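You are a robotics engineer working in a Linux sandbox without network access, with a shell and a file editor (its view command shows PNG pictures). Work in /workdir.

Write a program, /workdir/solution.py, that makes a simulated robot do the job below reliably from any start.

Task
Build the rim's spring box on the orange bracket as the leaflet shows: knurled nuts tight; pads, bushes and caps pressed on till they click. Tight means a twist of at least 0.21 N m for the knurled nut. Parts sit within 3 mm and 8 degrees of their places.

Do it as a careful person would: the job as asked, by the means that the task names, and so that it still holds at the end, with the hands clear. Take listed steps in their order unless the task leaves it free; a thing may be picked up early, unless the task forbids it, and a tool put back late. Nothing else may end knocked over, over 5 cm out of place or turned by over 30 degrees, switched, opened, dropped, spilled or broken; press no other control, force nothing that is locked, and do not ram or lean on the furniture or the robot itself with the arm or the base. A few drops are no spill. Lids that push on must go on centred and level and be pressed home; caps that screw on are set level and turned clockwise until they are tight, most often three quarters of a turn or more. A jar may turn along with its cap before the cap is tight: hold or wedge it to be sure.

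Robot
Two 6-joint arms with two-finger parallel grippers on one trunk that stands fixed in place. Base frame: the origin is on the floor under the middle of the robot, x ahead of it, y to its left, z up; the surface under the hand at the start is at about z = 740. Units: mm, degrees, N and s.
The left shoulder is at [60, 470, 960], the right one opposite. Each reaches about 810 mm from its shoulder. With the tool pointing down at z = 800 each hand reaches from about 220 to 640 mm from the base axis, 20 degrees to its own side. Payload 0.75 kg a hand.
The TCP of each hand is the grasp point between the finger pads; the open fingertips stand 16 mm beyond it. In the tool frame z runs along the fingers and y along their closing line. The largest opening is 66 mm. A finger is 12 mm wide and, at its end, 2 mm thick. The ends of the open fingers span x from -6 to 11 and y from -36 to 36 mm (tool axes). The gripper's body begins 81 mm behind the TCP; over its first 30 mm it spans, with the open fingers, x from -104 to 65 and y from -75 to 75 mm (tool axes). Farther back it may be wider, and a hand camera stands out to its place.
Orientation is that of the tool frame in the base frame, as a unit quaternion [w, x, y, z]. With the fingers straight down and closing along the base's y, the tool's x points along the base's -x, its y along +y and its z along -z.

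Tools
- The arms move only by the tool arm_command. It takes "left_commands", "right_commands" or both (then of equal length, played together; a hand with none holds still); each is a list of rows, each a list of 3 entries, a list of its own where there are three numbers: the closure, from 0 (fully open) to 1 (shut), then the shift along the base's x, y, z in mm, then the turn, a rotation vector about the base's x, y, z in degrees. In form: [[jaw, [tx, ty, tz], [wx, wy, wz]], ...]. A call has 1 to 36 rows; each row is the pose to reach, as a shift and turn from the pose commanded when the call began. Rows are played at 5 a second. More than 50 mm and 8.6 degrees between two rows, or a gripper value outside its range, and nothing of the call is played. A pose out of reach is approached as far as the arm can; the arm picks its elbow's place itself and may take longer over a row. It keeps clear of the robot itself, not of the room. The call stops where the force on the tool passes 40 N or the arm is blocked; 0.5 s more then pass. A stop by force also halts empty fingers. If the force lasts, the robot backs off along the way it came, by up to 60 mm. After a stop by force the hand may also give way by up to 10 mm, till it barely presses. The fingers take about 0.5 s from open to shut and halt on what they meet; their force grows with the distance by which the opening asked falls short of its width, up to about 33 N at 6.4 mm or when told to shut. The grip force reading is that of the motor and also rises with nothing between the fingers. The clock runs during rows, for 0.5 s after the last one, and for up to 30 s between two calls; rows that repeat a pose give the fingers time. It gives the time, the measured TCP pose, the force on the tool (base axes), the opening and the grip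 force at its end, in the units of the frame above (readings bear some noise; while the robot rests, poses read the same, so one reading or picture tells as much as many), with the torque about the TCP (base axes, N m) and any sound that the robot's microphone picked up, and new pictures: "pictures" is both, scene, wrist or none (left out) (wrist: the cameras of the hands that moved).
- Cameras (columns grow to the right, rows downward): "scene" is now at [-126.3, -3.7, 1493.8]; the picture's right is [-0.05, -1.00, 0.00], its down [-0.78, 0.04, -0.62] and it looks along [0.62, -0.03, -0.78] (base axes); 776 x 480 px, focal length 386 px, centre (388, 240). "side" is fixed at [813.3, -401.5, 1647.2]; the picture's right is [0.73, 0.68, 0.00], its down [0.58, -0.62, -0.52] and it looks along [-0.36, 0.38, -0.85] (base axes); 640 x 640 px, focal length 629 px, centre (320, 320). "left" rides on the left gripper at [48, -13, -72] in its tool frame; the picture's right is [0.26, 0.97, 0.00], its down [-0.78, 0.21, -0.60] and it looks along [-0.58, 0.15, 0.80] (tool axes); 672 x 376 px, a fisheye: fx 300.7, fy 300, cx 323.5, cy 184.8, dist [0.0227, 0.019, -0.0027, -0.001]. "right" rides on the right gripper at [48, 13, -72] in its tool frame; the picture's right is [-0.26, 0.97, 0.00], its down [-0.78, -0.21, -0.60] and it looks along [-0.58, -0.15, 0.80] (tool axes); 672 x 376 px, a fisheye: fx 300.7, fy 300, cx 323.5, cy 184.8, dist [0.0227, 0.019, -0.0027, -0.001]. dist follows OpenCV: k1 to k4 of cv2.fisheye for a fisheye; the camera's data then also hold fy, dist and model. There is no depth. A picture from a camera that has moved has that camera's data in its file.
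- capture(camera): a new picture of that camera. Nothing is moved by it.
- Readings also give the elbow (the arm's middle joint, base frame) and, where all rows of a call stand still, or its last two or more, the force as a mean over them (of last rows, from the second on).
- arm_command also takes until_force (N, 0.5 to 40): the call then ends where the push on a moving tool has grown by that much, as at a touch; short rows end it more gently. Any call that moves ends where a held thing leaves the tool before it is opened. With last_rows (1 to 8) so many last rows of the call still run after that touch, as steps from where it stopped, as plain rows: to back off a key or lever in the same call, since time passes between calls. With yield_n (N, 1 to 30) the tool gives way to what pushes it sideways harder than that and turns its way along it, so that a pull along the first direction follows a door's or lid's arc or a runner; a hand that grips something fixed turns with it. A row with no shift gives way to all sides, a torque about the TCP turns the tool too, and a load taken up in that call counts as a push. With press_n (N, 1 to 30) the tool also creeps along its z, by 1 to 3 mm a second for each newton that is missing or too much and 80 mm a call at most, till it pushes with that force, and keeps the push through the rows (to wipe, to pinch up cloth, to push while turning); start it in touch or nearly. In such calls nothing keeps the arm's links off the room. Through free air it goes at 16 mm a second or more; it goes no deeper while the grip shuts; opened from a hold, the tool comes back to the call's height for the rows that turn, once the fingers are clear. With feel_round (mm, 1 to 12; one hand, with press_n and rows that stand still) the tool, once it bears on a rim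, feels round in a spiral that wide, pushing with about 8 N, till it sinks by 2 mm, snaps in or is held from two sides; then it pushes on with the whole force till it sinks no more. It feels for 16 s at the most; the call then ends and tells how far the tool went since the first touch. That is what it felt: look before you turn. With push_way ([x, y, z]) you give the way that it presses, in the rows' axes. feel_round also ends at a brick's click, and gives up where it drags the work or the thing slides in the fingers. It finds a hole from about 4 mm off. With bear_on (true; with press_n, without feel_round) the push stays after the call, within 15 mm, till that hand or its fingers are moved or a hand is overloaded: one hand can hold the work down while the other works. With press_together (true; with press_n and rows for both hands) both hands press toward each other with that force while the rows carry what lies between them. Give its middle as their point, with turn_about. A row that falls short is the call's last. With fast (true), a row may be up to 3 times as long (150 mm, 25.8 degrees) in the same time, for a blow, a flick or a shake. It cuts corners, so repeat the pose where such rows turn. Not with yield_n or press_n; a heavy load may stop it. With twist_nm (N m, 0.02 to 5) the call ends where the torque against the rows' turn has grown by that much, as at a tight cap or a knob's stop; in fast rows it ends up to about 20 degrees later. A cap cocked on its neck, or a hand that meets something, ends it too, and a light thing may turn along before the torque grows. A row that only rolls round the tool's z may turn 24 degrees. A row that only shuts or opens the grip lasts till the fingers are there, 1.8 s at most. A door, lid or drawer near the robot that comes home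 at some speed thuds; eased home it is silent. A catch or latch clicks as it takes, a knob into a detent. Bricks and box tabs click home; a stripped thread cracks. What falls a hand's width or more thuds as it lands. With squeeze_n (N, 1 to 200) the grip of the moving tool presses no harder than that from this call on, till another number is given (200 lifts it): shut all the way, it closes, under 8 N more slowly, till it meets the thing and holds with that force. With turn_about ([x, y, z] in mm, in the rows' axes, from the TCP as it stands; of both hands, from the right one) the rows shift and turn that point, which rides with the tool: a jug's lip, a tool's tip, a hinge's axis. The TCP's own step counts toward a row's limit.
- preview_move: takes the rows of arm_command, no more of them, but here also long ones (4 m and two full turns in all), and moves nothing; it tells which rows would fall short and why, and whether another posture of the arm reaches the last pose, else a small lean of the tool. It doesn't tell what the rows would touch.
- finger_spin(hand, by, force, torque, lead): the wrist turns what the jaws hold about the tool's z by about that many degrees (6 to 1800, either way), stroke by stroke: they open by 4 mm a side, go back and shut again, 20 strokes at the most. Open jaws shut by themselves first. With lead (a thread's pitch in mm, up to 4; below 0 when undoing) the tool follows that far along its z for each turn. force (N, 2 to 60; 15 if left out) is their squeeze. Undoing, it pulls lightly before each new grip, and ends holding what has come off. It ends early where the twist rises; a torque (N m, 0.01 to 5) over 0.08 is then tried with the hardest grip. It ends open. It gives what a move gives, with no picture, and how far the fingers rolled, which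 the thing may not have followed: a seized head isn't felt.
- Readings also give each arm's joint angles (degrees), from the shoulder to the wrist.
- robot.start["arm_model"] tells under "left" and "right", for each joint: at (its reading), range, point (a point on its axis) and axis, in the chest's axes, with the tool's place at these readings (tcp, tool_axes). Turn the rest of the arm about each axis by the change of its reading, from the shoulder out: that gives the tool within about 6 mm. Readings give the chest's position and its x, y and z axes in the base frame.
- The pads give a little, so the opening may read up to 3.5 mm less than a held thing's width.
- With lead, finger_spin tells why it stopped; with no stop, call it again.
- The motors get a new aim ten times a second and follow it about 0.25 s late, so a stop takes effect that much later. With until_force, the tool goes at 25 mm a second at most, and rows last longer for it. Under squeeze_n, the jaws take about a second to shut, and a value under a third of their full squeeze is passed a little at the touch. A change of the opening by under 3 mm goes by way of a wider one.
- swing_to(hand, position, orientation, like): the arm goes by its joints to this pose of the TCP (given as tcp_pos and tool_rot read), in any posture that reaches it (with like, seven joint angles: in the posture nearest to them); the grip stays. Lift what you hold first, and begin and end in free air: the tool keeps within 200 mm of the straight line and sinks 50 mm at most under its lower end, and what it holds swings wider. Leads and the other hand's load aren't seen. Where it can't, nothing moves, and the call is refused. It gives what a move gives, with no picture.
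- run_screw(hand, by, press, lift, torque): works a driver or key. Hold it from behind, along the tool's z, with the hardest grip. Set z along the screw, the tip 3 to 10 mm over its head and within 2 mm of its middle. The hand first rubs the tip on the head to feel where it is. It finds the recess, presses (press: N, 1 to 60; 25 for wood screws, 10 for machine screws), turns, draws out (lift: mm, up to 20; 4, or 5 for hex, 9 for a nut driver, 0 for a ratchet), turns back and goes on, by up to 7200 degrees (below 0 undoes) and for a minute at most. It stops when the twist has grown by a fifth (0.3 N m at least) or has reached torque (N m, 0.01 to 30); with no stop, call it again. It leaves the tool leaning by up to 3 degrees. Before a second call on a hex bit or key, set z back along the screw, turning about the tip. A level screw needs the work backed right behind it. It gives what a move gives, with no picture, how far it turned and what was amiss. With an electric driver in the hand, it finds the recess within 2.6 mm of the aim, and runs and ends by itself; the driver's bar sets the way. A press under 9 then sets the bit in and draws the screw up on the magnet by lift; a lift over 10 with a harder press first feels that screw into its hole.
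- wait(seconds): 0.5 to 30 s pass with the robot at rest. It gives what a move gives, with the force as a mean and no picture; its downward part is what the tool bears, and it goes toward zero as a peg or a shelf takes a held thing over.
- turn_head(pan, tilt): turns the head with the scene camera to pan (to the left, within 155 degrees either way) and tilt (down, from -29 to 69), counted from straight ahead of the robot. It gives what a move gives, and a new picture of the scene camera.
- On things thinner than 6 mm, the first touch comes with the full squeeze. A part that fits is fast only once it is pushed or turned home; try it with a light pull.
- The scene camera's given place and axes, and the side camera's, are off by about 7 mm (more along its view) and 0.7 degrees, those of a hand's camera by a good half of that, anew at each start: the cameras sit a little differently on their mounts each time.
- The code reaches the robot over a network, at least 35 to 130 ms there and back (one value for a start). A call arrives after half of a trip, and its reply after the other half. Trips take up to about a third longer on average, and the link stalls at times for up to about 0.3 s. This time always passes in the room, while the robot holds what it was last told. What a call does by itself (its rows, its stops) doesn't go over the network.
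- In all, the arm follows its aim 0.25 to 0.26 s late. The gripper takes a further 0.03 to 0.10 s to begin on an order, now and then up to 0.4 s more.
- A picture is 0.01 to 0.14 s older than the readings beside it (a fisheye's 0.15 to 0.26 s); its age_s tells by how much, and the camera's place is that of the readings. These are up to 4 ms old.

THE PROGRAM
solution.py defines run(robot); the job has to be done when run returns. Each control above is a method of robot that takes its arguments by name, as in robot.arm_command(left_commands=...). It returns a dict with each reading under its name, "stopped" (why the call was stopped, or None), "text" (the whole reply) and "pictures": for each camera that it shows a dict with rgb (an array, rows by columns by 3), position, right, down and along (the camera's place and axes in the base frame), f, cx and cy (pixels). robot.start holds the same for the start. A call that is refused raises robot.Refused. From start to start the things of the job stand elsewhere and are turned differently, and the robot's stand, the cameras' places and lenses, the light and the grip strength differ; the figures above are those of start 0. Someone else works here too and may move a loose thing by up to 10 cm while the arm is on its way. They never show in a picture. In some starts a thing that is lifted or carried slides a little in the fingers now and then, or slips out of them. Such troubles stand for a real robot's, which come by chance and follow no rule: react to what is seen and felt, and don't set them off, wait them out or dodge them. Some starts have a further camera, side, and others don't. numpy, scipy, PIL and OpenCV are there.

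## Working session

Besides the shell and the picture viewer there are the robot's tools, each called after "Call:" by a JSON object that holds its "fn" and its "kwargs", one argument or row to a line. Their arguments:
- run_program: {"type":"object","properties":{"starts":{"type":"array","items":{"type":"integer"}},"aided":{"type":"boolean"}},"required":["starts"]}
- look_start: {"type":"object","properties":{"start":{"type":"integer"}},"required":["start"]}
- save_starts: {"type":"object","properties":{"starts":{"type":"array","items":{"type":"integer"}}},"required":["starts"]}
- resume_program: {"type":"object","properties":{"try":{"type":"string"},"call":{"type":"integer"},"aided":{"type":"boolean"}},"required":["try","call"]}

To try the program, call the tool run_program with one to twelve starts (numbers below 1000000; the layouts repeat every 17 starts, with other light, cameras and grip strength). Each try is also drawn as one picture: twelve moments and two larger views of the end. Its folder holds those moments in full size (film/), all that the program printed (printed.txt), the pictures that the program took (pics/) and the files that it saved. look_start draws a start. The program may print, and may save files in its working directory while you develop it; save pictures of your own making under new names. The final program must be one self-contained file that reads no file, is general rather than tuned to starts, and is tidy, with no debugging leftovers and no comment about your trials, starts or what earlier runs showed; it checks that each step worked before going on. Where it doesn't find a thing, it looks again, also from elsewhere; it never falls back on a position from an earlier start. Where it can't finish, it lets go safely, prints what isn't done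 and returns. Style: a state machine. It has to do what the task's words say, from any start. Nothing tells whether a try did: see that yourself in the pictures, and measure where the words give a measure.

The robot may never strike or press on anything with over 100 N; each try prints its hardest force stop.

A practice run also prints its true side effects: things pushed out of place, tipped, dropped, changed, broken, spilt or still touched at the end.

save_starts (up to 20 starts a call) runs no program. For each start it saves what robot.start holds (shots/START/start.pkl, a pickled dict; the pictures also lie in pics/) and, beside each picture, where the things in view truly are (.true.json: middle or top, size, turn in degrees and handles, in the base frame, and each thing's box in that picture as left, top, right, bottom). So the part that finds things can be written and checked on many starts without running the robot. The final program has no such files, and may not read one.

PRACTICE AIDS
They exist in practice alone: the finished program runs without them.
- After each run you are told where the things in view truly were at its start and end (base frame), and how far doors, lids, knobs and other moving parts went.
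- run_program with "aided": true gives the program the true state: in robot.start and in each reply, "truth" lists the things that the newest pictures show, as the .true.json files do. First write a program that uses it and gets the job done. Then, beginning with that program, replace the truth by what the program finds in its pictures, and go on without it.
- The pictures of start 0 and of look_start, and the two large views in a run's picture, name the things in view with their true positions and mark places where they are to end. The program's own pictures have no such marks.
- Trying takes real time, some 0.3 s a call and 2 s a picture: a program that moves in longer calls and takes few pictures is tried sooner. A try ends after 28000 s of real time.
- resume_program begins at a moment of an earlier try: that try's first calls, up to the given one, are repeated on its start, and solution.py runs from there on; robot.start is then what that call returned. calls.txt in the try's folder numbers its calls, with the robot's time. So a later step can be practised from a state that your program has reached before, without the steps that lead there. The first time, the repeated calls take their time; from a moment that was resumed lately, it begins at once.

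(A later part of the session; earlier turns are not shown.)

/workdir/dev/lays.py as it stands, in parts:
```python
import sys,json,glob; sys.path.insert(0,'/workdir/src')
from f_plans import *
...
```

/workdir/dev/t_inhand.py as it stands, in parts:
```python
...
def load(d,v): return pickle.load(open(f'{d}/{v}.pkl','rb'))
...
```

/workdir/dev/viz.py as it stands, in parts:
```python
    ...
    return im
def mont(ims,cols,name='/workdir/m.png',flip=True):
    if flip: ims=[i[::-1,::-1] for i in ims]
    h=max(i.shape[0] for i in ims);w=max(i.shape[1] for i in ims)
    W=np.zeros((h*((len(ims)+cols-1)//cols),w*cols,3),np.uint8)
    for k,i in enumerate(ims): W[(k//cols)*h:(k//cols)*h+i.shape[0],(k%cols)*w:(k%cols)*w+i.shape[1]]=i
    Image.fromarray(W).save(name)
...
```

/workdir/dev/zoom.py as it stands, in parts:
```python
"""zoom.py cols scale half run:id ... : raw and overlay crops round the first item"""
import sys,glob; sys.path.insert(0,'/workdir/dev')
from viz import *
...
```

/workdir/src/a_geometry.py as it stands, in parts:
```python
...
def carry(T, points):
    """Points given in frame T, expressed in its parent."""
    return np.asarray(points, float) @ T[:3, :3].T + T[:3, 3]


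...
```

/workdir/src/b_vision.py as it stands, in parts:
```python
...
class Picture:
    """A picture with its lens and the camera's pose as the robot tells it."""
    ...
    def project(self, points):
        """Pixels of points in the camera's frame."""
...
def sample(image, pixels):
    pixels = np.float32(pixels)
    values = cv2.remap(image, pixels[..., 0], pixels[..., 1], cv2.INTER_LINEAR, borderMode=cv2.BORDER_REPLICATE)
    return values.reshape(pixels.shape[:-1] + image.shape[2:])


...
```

```bash
cd /workdir; for s in 0 3 5 6 8 9 10 11; do echo "s$s"; awk '/==== FIT pin cap/{on=1} /==== (SECURE|RECOVER|CHECK)/{on=0} on' runs/044_start$s/log.txt | grep -E 'line up|feed|push|heard' | sed 's/  */ /g; s/\[ /[/g; s/^\[[0-9.]* #\([0-9]*\)\]/\1/' | awk '/line up/{l=$0;next} /feed 7.5/{print l; print; n=0; next} n<2{print; n++}' | cut -c1-110 | head -8; done; sed -n '/def drag/,/hand.rise(30)/p' src_043/g_job.py
```

```text
s0
352 line up 0.5 7.1 [-0.1 -0.7 0.5]
353 feed 7.5 [-0.4 0.1 6.6] [-0.1 -0. -0.2] [-2.4, 4.7, 3.1]
354 push 3 3.7 [-0. 0.6 5.3] [-0. 0.1 -0. ] [-4.0, 3.7, 0.6]
356 push 3 4.2 [1.2 0.9 2.7] [-0.2 -0.3 -0.3] [-2.8, 4.2, -0.1]
s3
385 line up 0.2 6.8 [-0.2 -0.2 0.5]
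386 feed 7.5 [-0.4 2. 8.6] [-0. -0. 0.] [-2.2, 3.9, 1.3]
387 push 3 3.3 [0.3 3.1 7.8] [0.1 0. -0. ] [-1.8, 3.3, 0.8]
389 push 3 7.3 [0.4 3.5 7.5] [0.1 0. -0.2] [-1.8, 7.3, 0.6]
422 line up 0.6 7.8 [-0.1 0.1 0.1]
423 feed 7.5 [1. 2.1 7. ] [-0.3 -0.2 -0.3] [-3.5, 3.7, 2.3]
424 push 3 2.6 [1.3 2.1 4.3] [0.1 -0.3 -0.5] [-2.3, 2.7, 2.3]
426 push 3 2.2 [3.8 2.9 0.8] [0.3 -0.9 -0.6] [-1.9, 2.3, 1.9]
s5
383 line up 0.2 10.5 [-0.1 -0.2 0.5]
384 feed 7.5 [-0.6 1.2 7.4] [0. -0.3 0. ] [-3.8, 3.4, 1.2]
385 push 3 4.7 [-0.1 0.7 6.3] [-0. -0. -0.1] [-3.2, 4.6, 0.0]
387 push 3 3.8 [1.1 0.2 3.5] [-0.3 -0.4 -0.2] [-2.7, 3.7, 0.3]
s6
353 line up 0.2 7.2 [-0.1 0.1 0.5]
354 feed 7.5 [-1.2 2.5 8.8] [0.1 0.5 -0.2] [-1.3, 3.4, 2.4]
355 push 3 4.6 [-0.8 2.3 6.7] [-0.1 0.4 -0.5] [-2.9, 4.6, 1.1]
357 push 3 3.7 [0.7 1.9 3.9] [-0. -0.1 -0.3] [-3.1, 3.7, 0.3]
s8
336 line up 0.1 9.0 [0.1 -0.1 0. ]
337 feed 7.5 [0. 1.4 7.7] [-0.1 -0.1 -0.1] [-3.7, 4.9, 1.7]
338 push 3 6.1 [-0.5 1.8 7.4] [-0.2 0.2 -0.2] [-3.8, 5.9, 1.5]
340 push 3 8.0 [0.6 3.6 7.3] [-0.3 -0.1 -0.5] [-2.2, 7.9, 1.4]
372 line up 0.4 5.4 [-0.4 -0.2 -0. ]
373 feed 7.5 [1.3 1.3 6.9] [-0.4 0. -0.3] [-2.9, 3.5, 2.4]
374 push 3 3.3 [2.4 1.5 4. ] [-0.2 -0.1 -0.5] [-1.3, 3.3, 1.2]
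376 push 3 2.4 [3.4 1.1 1.4] [-0.1 -0.6 -0.7] [-0.5, 2.4, 0.0]
s9
355 line up 0.3 8.7 [-0.5 0.6 -0.1]
356 feed 7.5 [-1.1 1.4 9.3] [0.2 0.1 -0.2] [-1.1, 4.0, 3.0]
357 push 3 6.1 [-0.4 2.6 7.6] [0.6 0.3 -0.4] [-2.7, 6.0, 1.7]
359 push 3 8.1 [-0.1 4.7 7.3] [0.2 0.1 -0.7] [-1.7, 8.0, 2.1]
390 line up 0.5 5.4 [0.2 -0.6 0.1]
391 feed 7.5 [-0.2 0.7 7.4] [-0.1 -0.2 -0.1] [-2.5, 4.5, 2.5]
392 push 3 2.0 [1.2 0.9 5. ] [-0. 0.1 -0.1] [-3.6, 2.1, 1.4]
394 push 3 3.5 [2.9 0.2 1.8] [-0.6 -0.5 -0.4] [-1.8, 3.6, 1.2]
s10
347 line up 0.6 9.2 [-0.6 0.9 0.8]
348 feed 7.5 [-1.1 1.4 6.7] [-0. -0.2 -0.1] [-1.2, 2.8, 2.0]
349 push 3 4.0 [0.1 0.6 3.7] [0. -0.2 -0.2] [-3.2, 4.0, 1.5]
351 push 3 3.3 [1.4 0.5 1.5] [-0.1 -0.5 -0.4] [-2.1, 3.3, -0.1]
s11
311 line up 0.4 9.8 [-0.2 0. 0.5]
312 feed 7.5 [0.2 1.9 7. ] [-0.1 -0. -0.2] [-2.4, 2.5, 2.6]
313 push 3 -1.1 [0.9 1.6 4.6] [-0.6 -0.1 -0.5] [0.2, -1.1, 0.6]
315 push 3 3.3 [1.7 1.4 2.6] [-0.1 -0.3 -0.4] [-1.6, 3.3, 0.1]
    def drag(self, goal):
        world = self.world
        place = world.places['bracket']
        options = []
        for side, way in (('left', 1), ('right', -1)):
            for lean in range(0, 50, 3):
                grip = tool_at((-50, 52 * way, 27), pointing(0, lean))
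                if stretch(side, place @ grip) < EASY_STRETCH:
                    options.append((lean, side, way, grip))
                    break
        lean, side, way, grip = min(options, key=lambda option: option[0])
        hand = self.hands[side]
        log('drag', side, lean)  #dev
        hand.bearings.pop('bracket', None)
        bearing = world.bearing(hand, 'bracket')
        hand.opening = 36
        hand.travel(bearing.read(shifted(grip, (-20, 0, 85))))
        self.look(hand, 'bracket', 30)
        hand.move(bearing.read(shifted(grip, (0, 0, 38))))
        self.look(hand, 'bracket')
        hand.move(bearing.read(grip), pace=8)
        hand.settle(bearing.read(grip), 2.0, 2.0)
        hand.jaws(0, squeeze_n=200)
        log('gap', hand.gap)  #dev
        self.look(hand, 'bracket')
        hand.offset = bearing.place[:3, 3] - place[:3, 3]
        log('offset', hand.offset)  #dev
        body = gripper_points(side, 36)
        path = [p for p in slide_path(world, goal) if clearance(ROOM[1:], carry(p @ grip, body)) > 14]
        held, sag = inv(bearing.place) @ hand.pose, hand.sag
        for want in path + path[-1:]:
            want = shifted(want, hand.offset)
            now = hand.pose @ inv(held)
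            level = frame(now[:3, 3] * [1, 1, 0] + bearing.place[2, 3] * UP, rot(z=heading(now)))
            hand.move(want @ inv(bearing.place) @ level @ held, pace=8, learn=0.5)
            now = hand.pose @ inv(held)
            bearing.place = frame(now[:3, 3], rot(z=heading(now)))
            self.look(hand, 'bracket', 8)
            log('lag', want[:2, 3], offset_of(want, bearing.place), 'sag', hand.sag - sag)  #dev
        hand.sag = sag
        hand.relax()
        hand.jaws(36)
        hand.move(shifted(hand.pose, 30 * UP), pace=10)
        hand.park()

    def get_bearing(self, hand, site, point):
        """Have a first look at a site from well above, if this hand has not seen it yet."""
        bearing = self.world.bearing(hand, site)
        if not bearing.known and site != 'table':
            target = carry(bearing.place, point)
            views = [tool_at(target, pointing(outward(hand.side, target), lean), (-5, 0, 115)) for lean in range(0, 46, 5)]
            hand.travel(next((v for v in views if stretch(hand.side, v) < EASY_STRETCH), views[-1]))
            self.look(hand, site, 30)
        return bearing

    def rehearse(self, hand, tool):
        """Look at the bracket with the open hand from a pose in which a load will hide much of it."""
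        bearing = self.get_bearing(hand, 'bracket', HINGE)
        hand.opening = FULL_OPENING
        hand.travel(bearing.read(tool))
        self.look(hand, 'bracket', 8)

    def locate(self, hand, part, hold, first):
        """Look at a part from the hand that is about to take it, and correct its place."""
        picture, seen = self.look(hand, part.site, 8 if first else 3)
        if part.site == part.name:
            return
        pivot = inv(part.pose) @ frame(carry(part.pose @ hold, TIP))
        hiders = hand.in_view() + placed(self.world.solids(part.site, part), seen)
        turn = 2.0 if abs(part.pose[2, 2]) < 0.5 else 0.0
        doubt, slack = (6, 6, 0, 0, 0, 0), (4, 4, 0.3, turn / 2, turn / 2, turn)
        if part.site == 'table':
            slack = (20, 20, 2, turn / 4, turn / 4, 4 * turn)
            doubt = (27, 27, 0, 0, 0, 3 * turn) if first else doubt
        found, fit = find_part(picture, part, pivot, seen @ part.pose, hiders, doubt, slack)
        if fit.share < 0.4:
            raise Missing(f'the {part.name} is not where it was')
        part.pose = inv(seen) @ found

    def pick(self, hand, part, hold, width=None):
        """Take a part in a hold, and measure how it sits in the fingers."""
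        world, site, width = self.world, part.site, width or part.kind.width
        hand.opening = width + 22
        bearing = self.get_bearing(hand, site, carry(part.pose @ hold, TIP))
        hand.travel(bearing.read(part.pose @ hold @ frame(-42 * UP)))
        self.locate(hand, part, hold, True)
        hand.move(bearing.read(part.pose @ hold @ frame(-24 * UP)), pace=6)
        self.locate(hand, part, hold, False)
        hand.move(bearing.read(part.pose @ hold), pace=6, learn=0.7)
        hand.settle(bearing.read(part.pose @ hold), 1.2, 1.4)
        hand.jaws(0, rows=5, squeeze_n=30)
        log('gap', hand.gap, hand.reading('gripper_force'))  #dev
        if not -4 < hand.gap - width < 3 or hand.gap < 2:
            raise Missing(f'the {part.name} was missed')
        lying, part.site, hand.load = part.pose, hand.side, part

        def take_over(tool):
            off = carry(inv(tool) @ lying @ hold, TIP) - TIP
            part.pose = frame(off * [1, 0, 1]) @ squared(inv(hold))
            log('  off', off)  #dev

        take_over(bearing.local(hand.pose))
        if site != part.name:
            picture = hand.photograph()
            if (site, part.name) != ('rack', 'pin') and world.sight(hand, site, picture) is not None:
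                take_over(bearing.local(hand.pose))
            self.weigh_up(hand, picture, 0.5)

    def tow(self, hand):
        """Slide the held rocker toward the shoulder, which cannot lift it at a long reach."""
        bearing, sag = hand.bearings['rocker'], hand.sag
        offset = bearing.place @ inv(self.world.places['rocker'])
        for place in tow_path(self.world):
            bearing.place = offset @ place
            tools = [bearing.read(hold) for hold, _ in FIN_HOLDS]
            want = next((T for T in tools if stretch(hand.side, T) < EASY_STRETCH), tools[-1])
            hand.move(want, pace=8, learn=0.3)
            hand.sag = np.clip(hand.sag, sag - 0.8, sag + 0.8)
            log('tow', place[:2, 3], offset_of(want, hand.pose), hand.sag - sag, hand.reading('force'))  #dev
        hand.load.pose = inv(FIN_HOLDS[0][0])
        for _ in range(2):
            hand.move(shifted(want, 40 * UP), pace=8)
        self.weigh_up(hand, hand.photograph(), 4.0)

    def weigh_up(self, hand, picture, slip):
        """Measure how the part sits in the fingers; slip is how far it may have slid in them."""
        part = hand.load
        if hand.gap < part.kind.width - 4 or hand.gap < 2:
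            raise Trouble(f'the {part.name} has left the fingers')
        pivot = inv(part.pose) @ frame(TIP - [0, 0, 4])
        long = part.name in ('rocker', 'pin')
        swing = 2 * slip if part.name == 'rocker' else 0
        slack = (1 + slip, 0.2 + swing / 5, slip, 0.3 + swing, slip * (0.6 if part.name == 'pin' else 1), 0.3 + 0.5 * long)
        search = (3 + slip, 0, 1.5 + slip, swing, 2 * slip * long, 0)
        down = unit(hand.pose[2, :3] * [-1, 0, -1])
        slides = range(6, 31 if part.name in ('spring', 'rocker') else 7, 6)
        trials = [(0, (0,) * 6), (0, search)] + [(slid, search) for slid in slides if slip >= 2]
        best, pose = 0.35, part.pose
        for slid, doubt in trials:
            guess = hand.mount @ shifted(part.pose, slid * down)
            found, fit = find_part(picture, part, pivot, guess, hand.fingers_in_view(), doubt, slack)
            if fit.share > best + 0.1 * bool(slid):
                best, pose = fit.share + 0.08, inv(hand.mount) @ found
            if best > 0.8:
                break
        log('  in hand', part.name, untwist(pose @ inv(part.pose)), round(best - 0.08, 2))  #dev
        part.pose = pose

    def tool_for(self, hand, seat, rise=0.0):
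        """The tool's reading that has the held part so far along its axis from a seat."""
        return self.world.bearing(hand, 'bracket').read(seat @ frame(rise * UP) @ inv(hand.load.pose))

    def off_seat(self, hand, seat):
        """Where the held part is in its seat's frame, by the readings."""
        return inv(seat) @ self.world.bearing(hand, 'bracket').local(hand.pose) @ hand.load.pose

    def axis(self, hand, seat):
        return self.world.bearing(hand, 'bracket').place[:3, :3] @ seat[:3, 2]

    def view(self, hand, doubt=3.0, slip=0.3):
        hidden = hand.load.name == 'rocker'
        self.weigh_up(hand, hand.photograph() if hidden else self.look(hand, 'bracket', doubt)[0], slip)

    def look_round_load(self, hand, seat, rise):
        """Find the bracket from both sides, for a load that hides it from straight above."""
        bearing, seen = self.world.bearing(hand, 'bracket'), []
        for go, aside in ((hand.travel, (75, 45, 0)), (hand.move, (-80, 5, 0))):
            go(self.tool_for(hand, frame(aside) @ seat, rise + 25))
            self.weigh_up(hand, self.look(hand, 'bracket', 8 if bearing.known else 30)[0], 2.0)
            seen.append((bearing.place, frame(R=bearing.skew)))
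            log('bearing', bearing.place[:3, 3], heading(bearing.place), rotvec(bearing.skew))  #dev
        bearing.place, skew = (between(first, second, 0.5) for first, second in zip(*seen))
        bearing.skew = skew[:3, :3]
        hand.move(self.tool_for(hand, seat, rise + 25))

    def carry_to(self, hand, seat, rise):
        """Bring the held part near the start of its way to the seat; gives the seat, turned to suit the hand."""
        world, part = self.world, hand.load
        seat, cost = best_approach(world, hand, 'bracket', part, seat, inv(part.pose), rise)
        log('place', rotvec((seat @ inv(part.pose))[:3, :3] @ pointing(0).T), round(cost))  #dev
        known = world.bearing(hand, 'bracket').known
        if part.name == 'rocker':
            self.look_round_load(hand, seat, rise)
        else:
            hand.travel(shifted(self.tool_for(hand, seat, rise + 12 * np.sign(rise)), (15 if known else 30) * UP))
            self.view(hand, 8 if known else 30, 2.0)
        return seat

    def line_up(self, hand, seat, rise, nose=0.0):
        """Set the held part's nose just before the entry, on the line along which it will be fed."""
        for gap, within in ((10, 2.0), (7, 0.6), (7, 0.7), (7, 0.9)):
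            point = carry(hand.load.pose, nose * UP)
            way = hand.arc(point) if seat[2, 2] > 0.9 else self.axis(hand, seat) * np.sign(rise)
            hand.settle(shifted(self.tool_for(hand, seat, rise), gap * way), within, 0.45 * gap, point, way)
            self.view(hand)
            point = carry(hand.load.pose, nose * UP)
            miss = carry(hand.pose, point) - carry(self.tool_for(hand, seat, rise), point)
            log('line up', round(length(np.cross(miss, way)), 1), round(miss @ way, 1), rotvec(self.off_seat(hand, seat)[:3, :3]))  #dev
            if length(np.cross(miss, way)) < min(within + 0.2, 0.8) or (within > 0.8 > gap / 10):
                return

    def feed(self, hand, seat, rise):
        """Move the held part along its axis to so far from the seat; gives where it got to."""
        hand.move(self.tool_for(hand, seat, rise), pace=5, learn=0)
        off = self.off_seat(hand, seat)
        log('feed', round(rise, 1), off[:3, 3], rotvec(off[:3, :3]), hand.reading('force'))  #dev
        return off[2, 3]

    def push(self, hand, seat, rise, amount):
        force = hand.push(-np.sign(rise) * self.axis(hand, seat), amount, hand.load.pose[:3, 3])
        off = self.off_seat(hand, seat)
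        log('push', amount, round(force, 1), off[:3, 3], rotvec(off[:3, :3]), hand.reading('force'))  #dev
        return force

    def engage(self, hand, seat, rise, nose=0.0):
        """Get the held part past the entry of its seat."""
        out = np.sign(rise)

        def entered():
            return (rise - self.off_seat(hand, seat)[2, 3]) * out > 2.5 or self.link.clicked

        for _ in range(4):
            self.line_up(hand, seat, rise, nose)
            if seat[2, 2] > 0.9:
                hand.dip(self.off_seat(hand, seat)[2, 3] - rise + 4, hand.load.pose[:3, 3])
                log('dip', self.off_seat(hand, seat)[:3, 3], hand.reading('force'))  #dev
            else:
                self.feed(hand, seat, rise - 4.5 * out)
            if not entered():
                self.push(hand, seat, rise, 5)
            if not entered():
                self.view(hand); log('MISSED at', self.off_seat(hand, seat)[:3, 3])  #dev
                hand.feel_round(-out * self.axis(hand, seat), 6)
                log('felt', self.off_seat(hand, seat)[:3, 3])  #dev
                self.view(hand, 8, 1.0)
            if entered():
                return
            hand.relax()
            self.feed(hand, seat, rise + 14 * out)
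        raise Trouble(f'the {hand.load.name} does not go on')

    def slide(self, hand, seat, end):
        """Lead the engaged part on to so far from the seat; gives how far short it stays."""
        at = self.off_seat(hand, seat)[2, 3]
        way = np.sign(end - at)
        for stop in np.linspace(at, end, int(abs(end - at) / 22) + 2)[1:]:
            at = self.feed(hand, seat, stop)
            if (stop - at) * way > 7:
                break
        return (end - at) * way

    def let_go(self, hand, seat, site='bracket', width=0):
        part = hand.load
        hand.relax()
        hand.jaws((width or part.kind.width) + 9, squeeze_n=200)
        part.site, part.pose, hand.load = site, seat, None

    def lay_down(self, hand, spot):
        """Put the held part on the table, at a pose in the table's frame."""
        part = hand.load
        spot, _ = best_approach(self.world, hand, 'table', part, spot, inv(part.pose))
        tool = self.world.bearing(hand, 'table').read(spot @ inv(part.pose))
        hand.travel(shifted(tool, 35 * UP))
        self.weigh_up(hand, hand.photograph(), 2.0)
        hand.settle(shifted(tool, 10 * UP), 5, 3)
        hand.dip(hand.pose[2, 3] - tool[2, 3] + 5, TIP)
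        log('laid', offset_of(hand.pose, tool), hand.reading('force'))  #dev
        self.let_go(hand, spot, 'table')
        hand.move(hand.pose @ frame(-40 * UP), pace=8)

    def inspect(self, hand, part):
        """Look at a part that has been let go; gives how far along its axis it is from its pose, if it is seen."""
        hand.move(shifted(hand.pose, 40 * UP), pace=12)
        picture, seen = self.look(hand, 'bracket')
        hiders = hand.in_view() + placed(self.world.solids('bracket', part), seen)
        found, fit = find_part(picture, part, frame(), seen @ part.pose, hiders, (1.5, 1.5, 6, 0, 0, 0), (1, 1, 4, 2, 2, 1))
        log('INSPECT', part.name, untwist(inv(seen @ part.pose) @ found), round(fit.share, 2))  #dev
        return (inv(seen @ part.pose) @ found)[2, 3] if fit.share > 0.3 else None
```

```bash
cd /workdir; cat > /tmp/t4.py <<'E'
import sys,pickle,glob; sys.path.insert(0,'/workdir/src'); sys.path.insert(0,'/workdir/dev')
import os; os.chdir('/tmp')
from i_machine import *
ims=[]
for s in (4,7,10):
    f=sorted(glob.glob(f'/workdir/runs/044_start{s}/v*_survey.pkl'))[0]; d=pickle.load(open(f,'rb')); p=Picture(d['data'],d['gains'])
    xs,ys=np.arange(950,150,-2.),np.arange(750,-750,-2.)
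    g=np.stack(np.meshgrid(xs,ys,[740.],indexing='ij'),-1)[:,:,0]
    im=np.clip(sample(p.rgb,p.project(carry(inv(p.told),g))),0,255).astype(np.uint8).copy()
    for x in range(200,951,100): cv2.line(im,(0,int((950-x)/2)),(750,int((950-x)/2)),(255,255,0),1); cv2.putText(im,str(x),(2,int((950-x)/2)),0,.4,(255,0,0))
    for y in range(-700,701,100): cv2.line(im,(int((750-y)/2),0),(int((750-y)/2),400),(255,255,0),1); cv2.putText(im,str(y),(int((750-y)/2),10),0,.4,(255,0,0))
    ims.append(im)
# label on the bracket, rectified
d=pickle.load(open('/workdir/runs/044_start2/v336_bracket.pkl','rb')); p=Picture(d['data'],d['gains']); pose=d['items'][0][1]
xs,ys=np.arange(0,-100,-.25),np.arange(87.5,-100,-.25)
g=np.stack(np.meshgrid(xs,ys,[4.],indexing='ij'),-1)[:,:,0]
im=np.clip(sample(p.rgb,p.project(carry(pose,g))),0,255).astype(np.uint8).copy()
for x in range(-90,0,10): cv2.line(im,(500,-x*4),(750,-x*4),(0,255,0),1); cv2.putText(im,str(x),(470,-x*4),0,.4,(255,255,0))
for y in range(-90,-40,10): cv2.line(im,(int((87.5-y)*4),0),(int((87.5-y)*4),400),(0,255,0),1); cv2.putText(im,str(y),(int((87.5-y)*4)-12,10),0,.4,(255,255,0))
ims.append(im)
cv2.imwrite('/workdir/m.png',np.vstack([np.hstack(ims[:2]),np.hstack(ims[2:])])[:,:,::-1])
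E
python3 /tmp/t4.py
```

```text
(no output)
```

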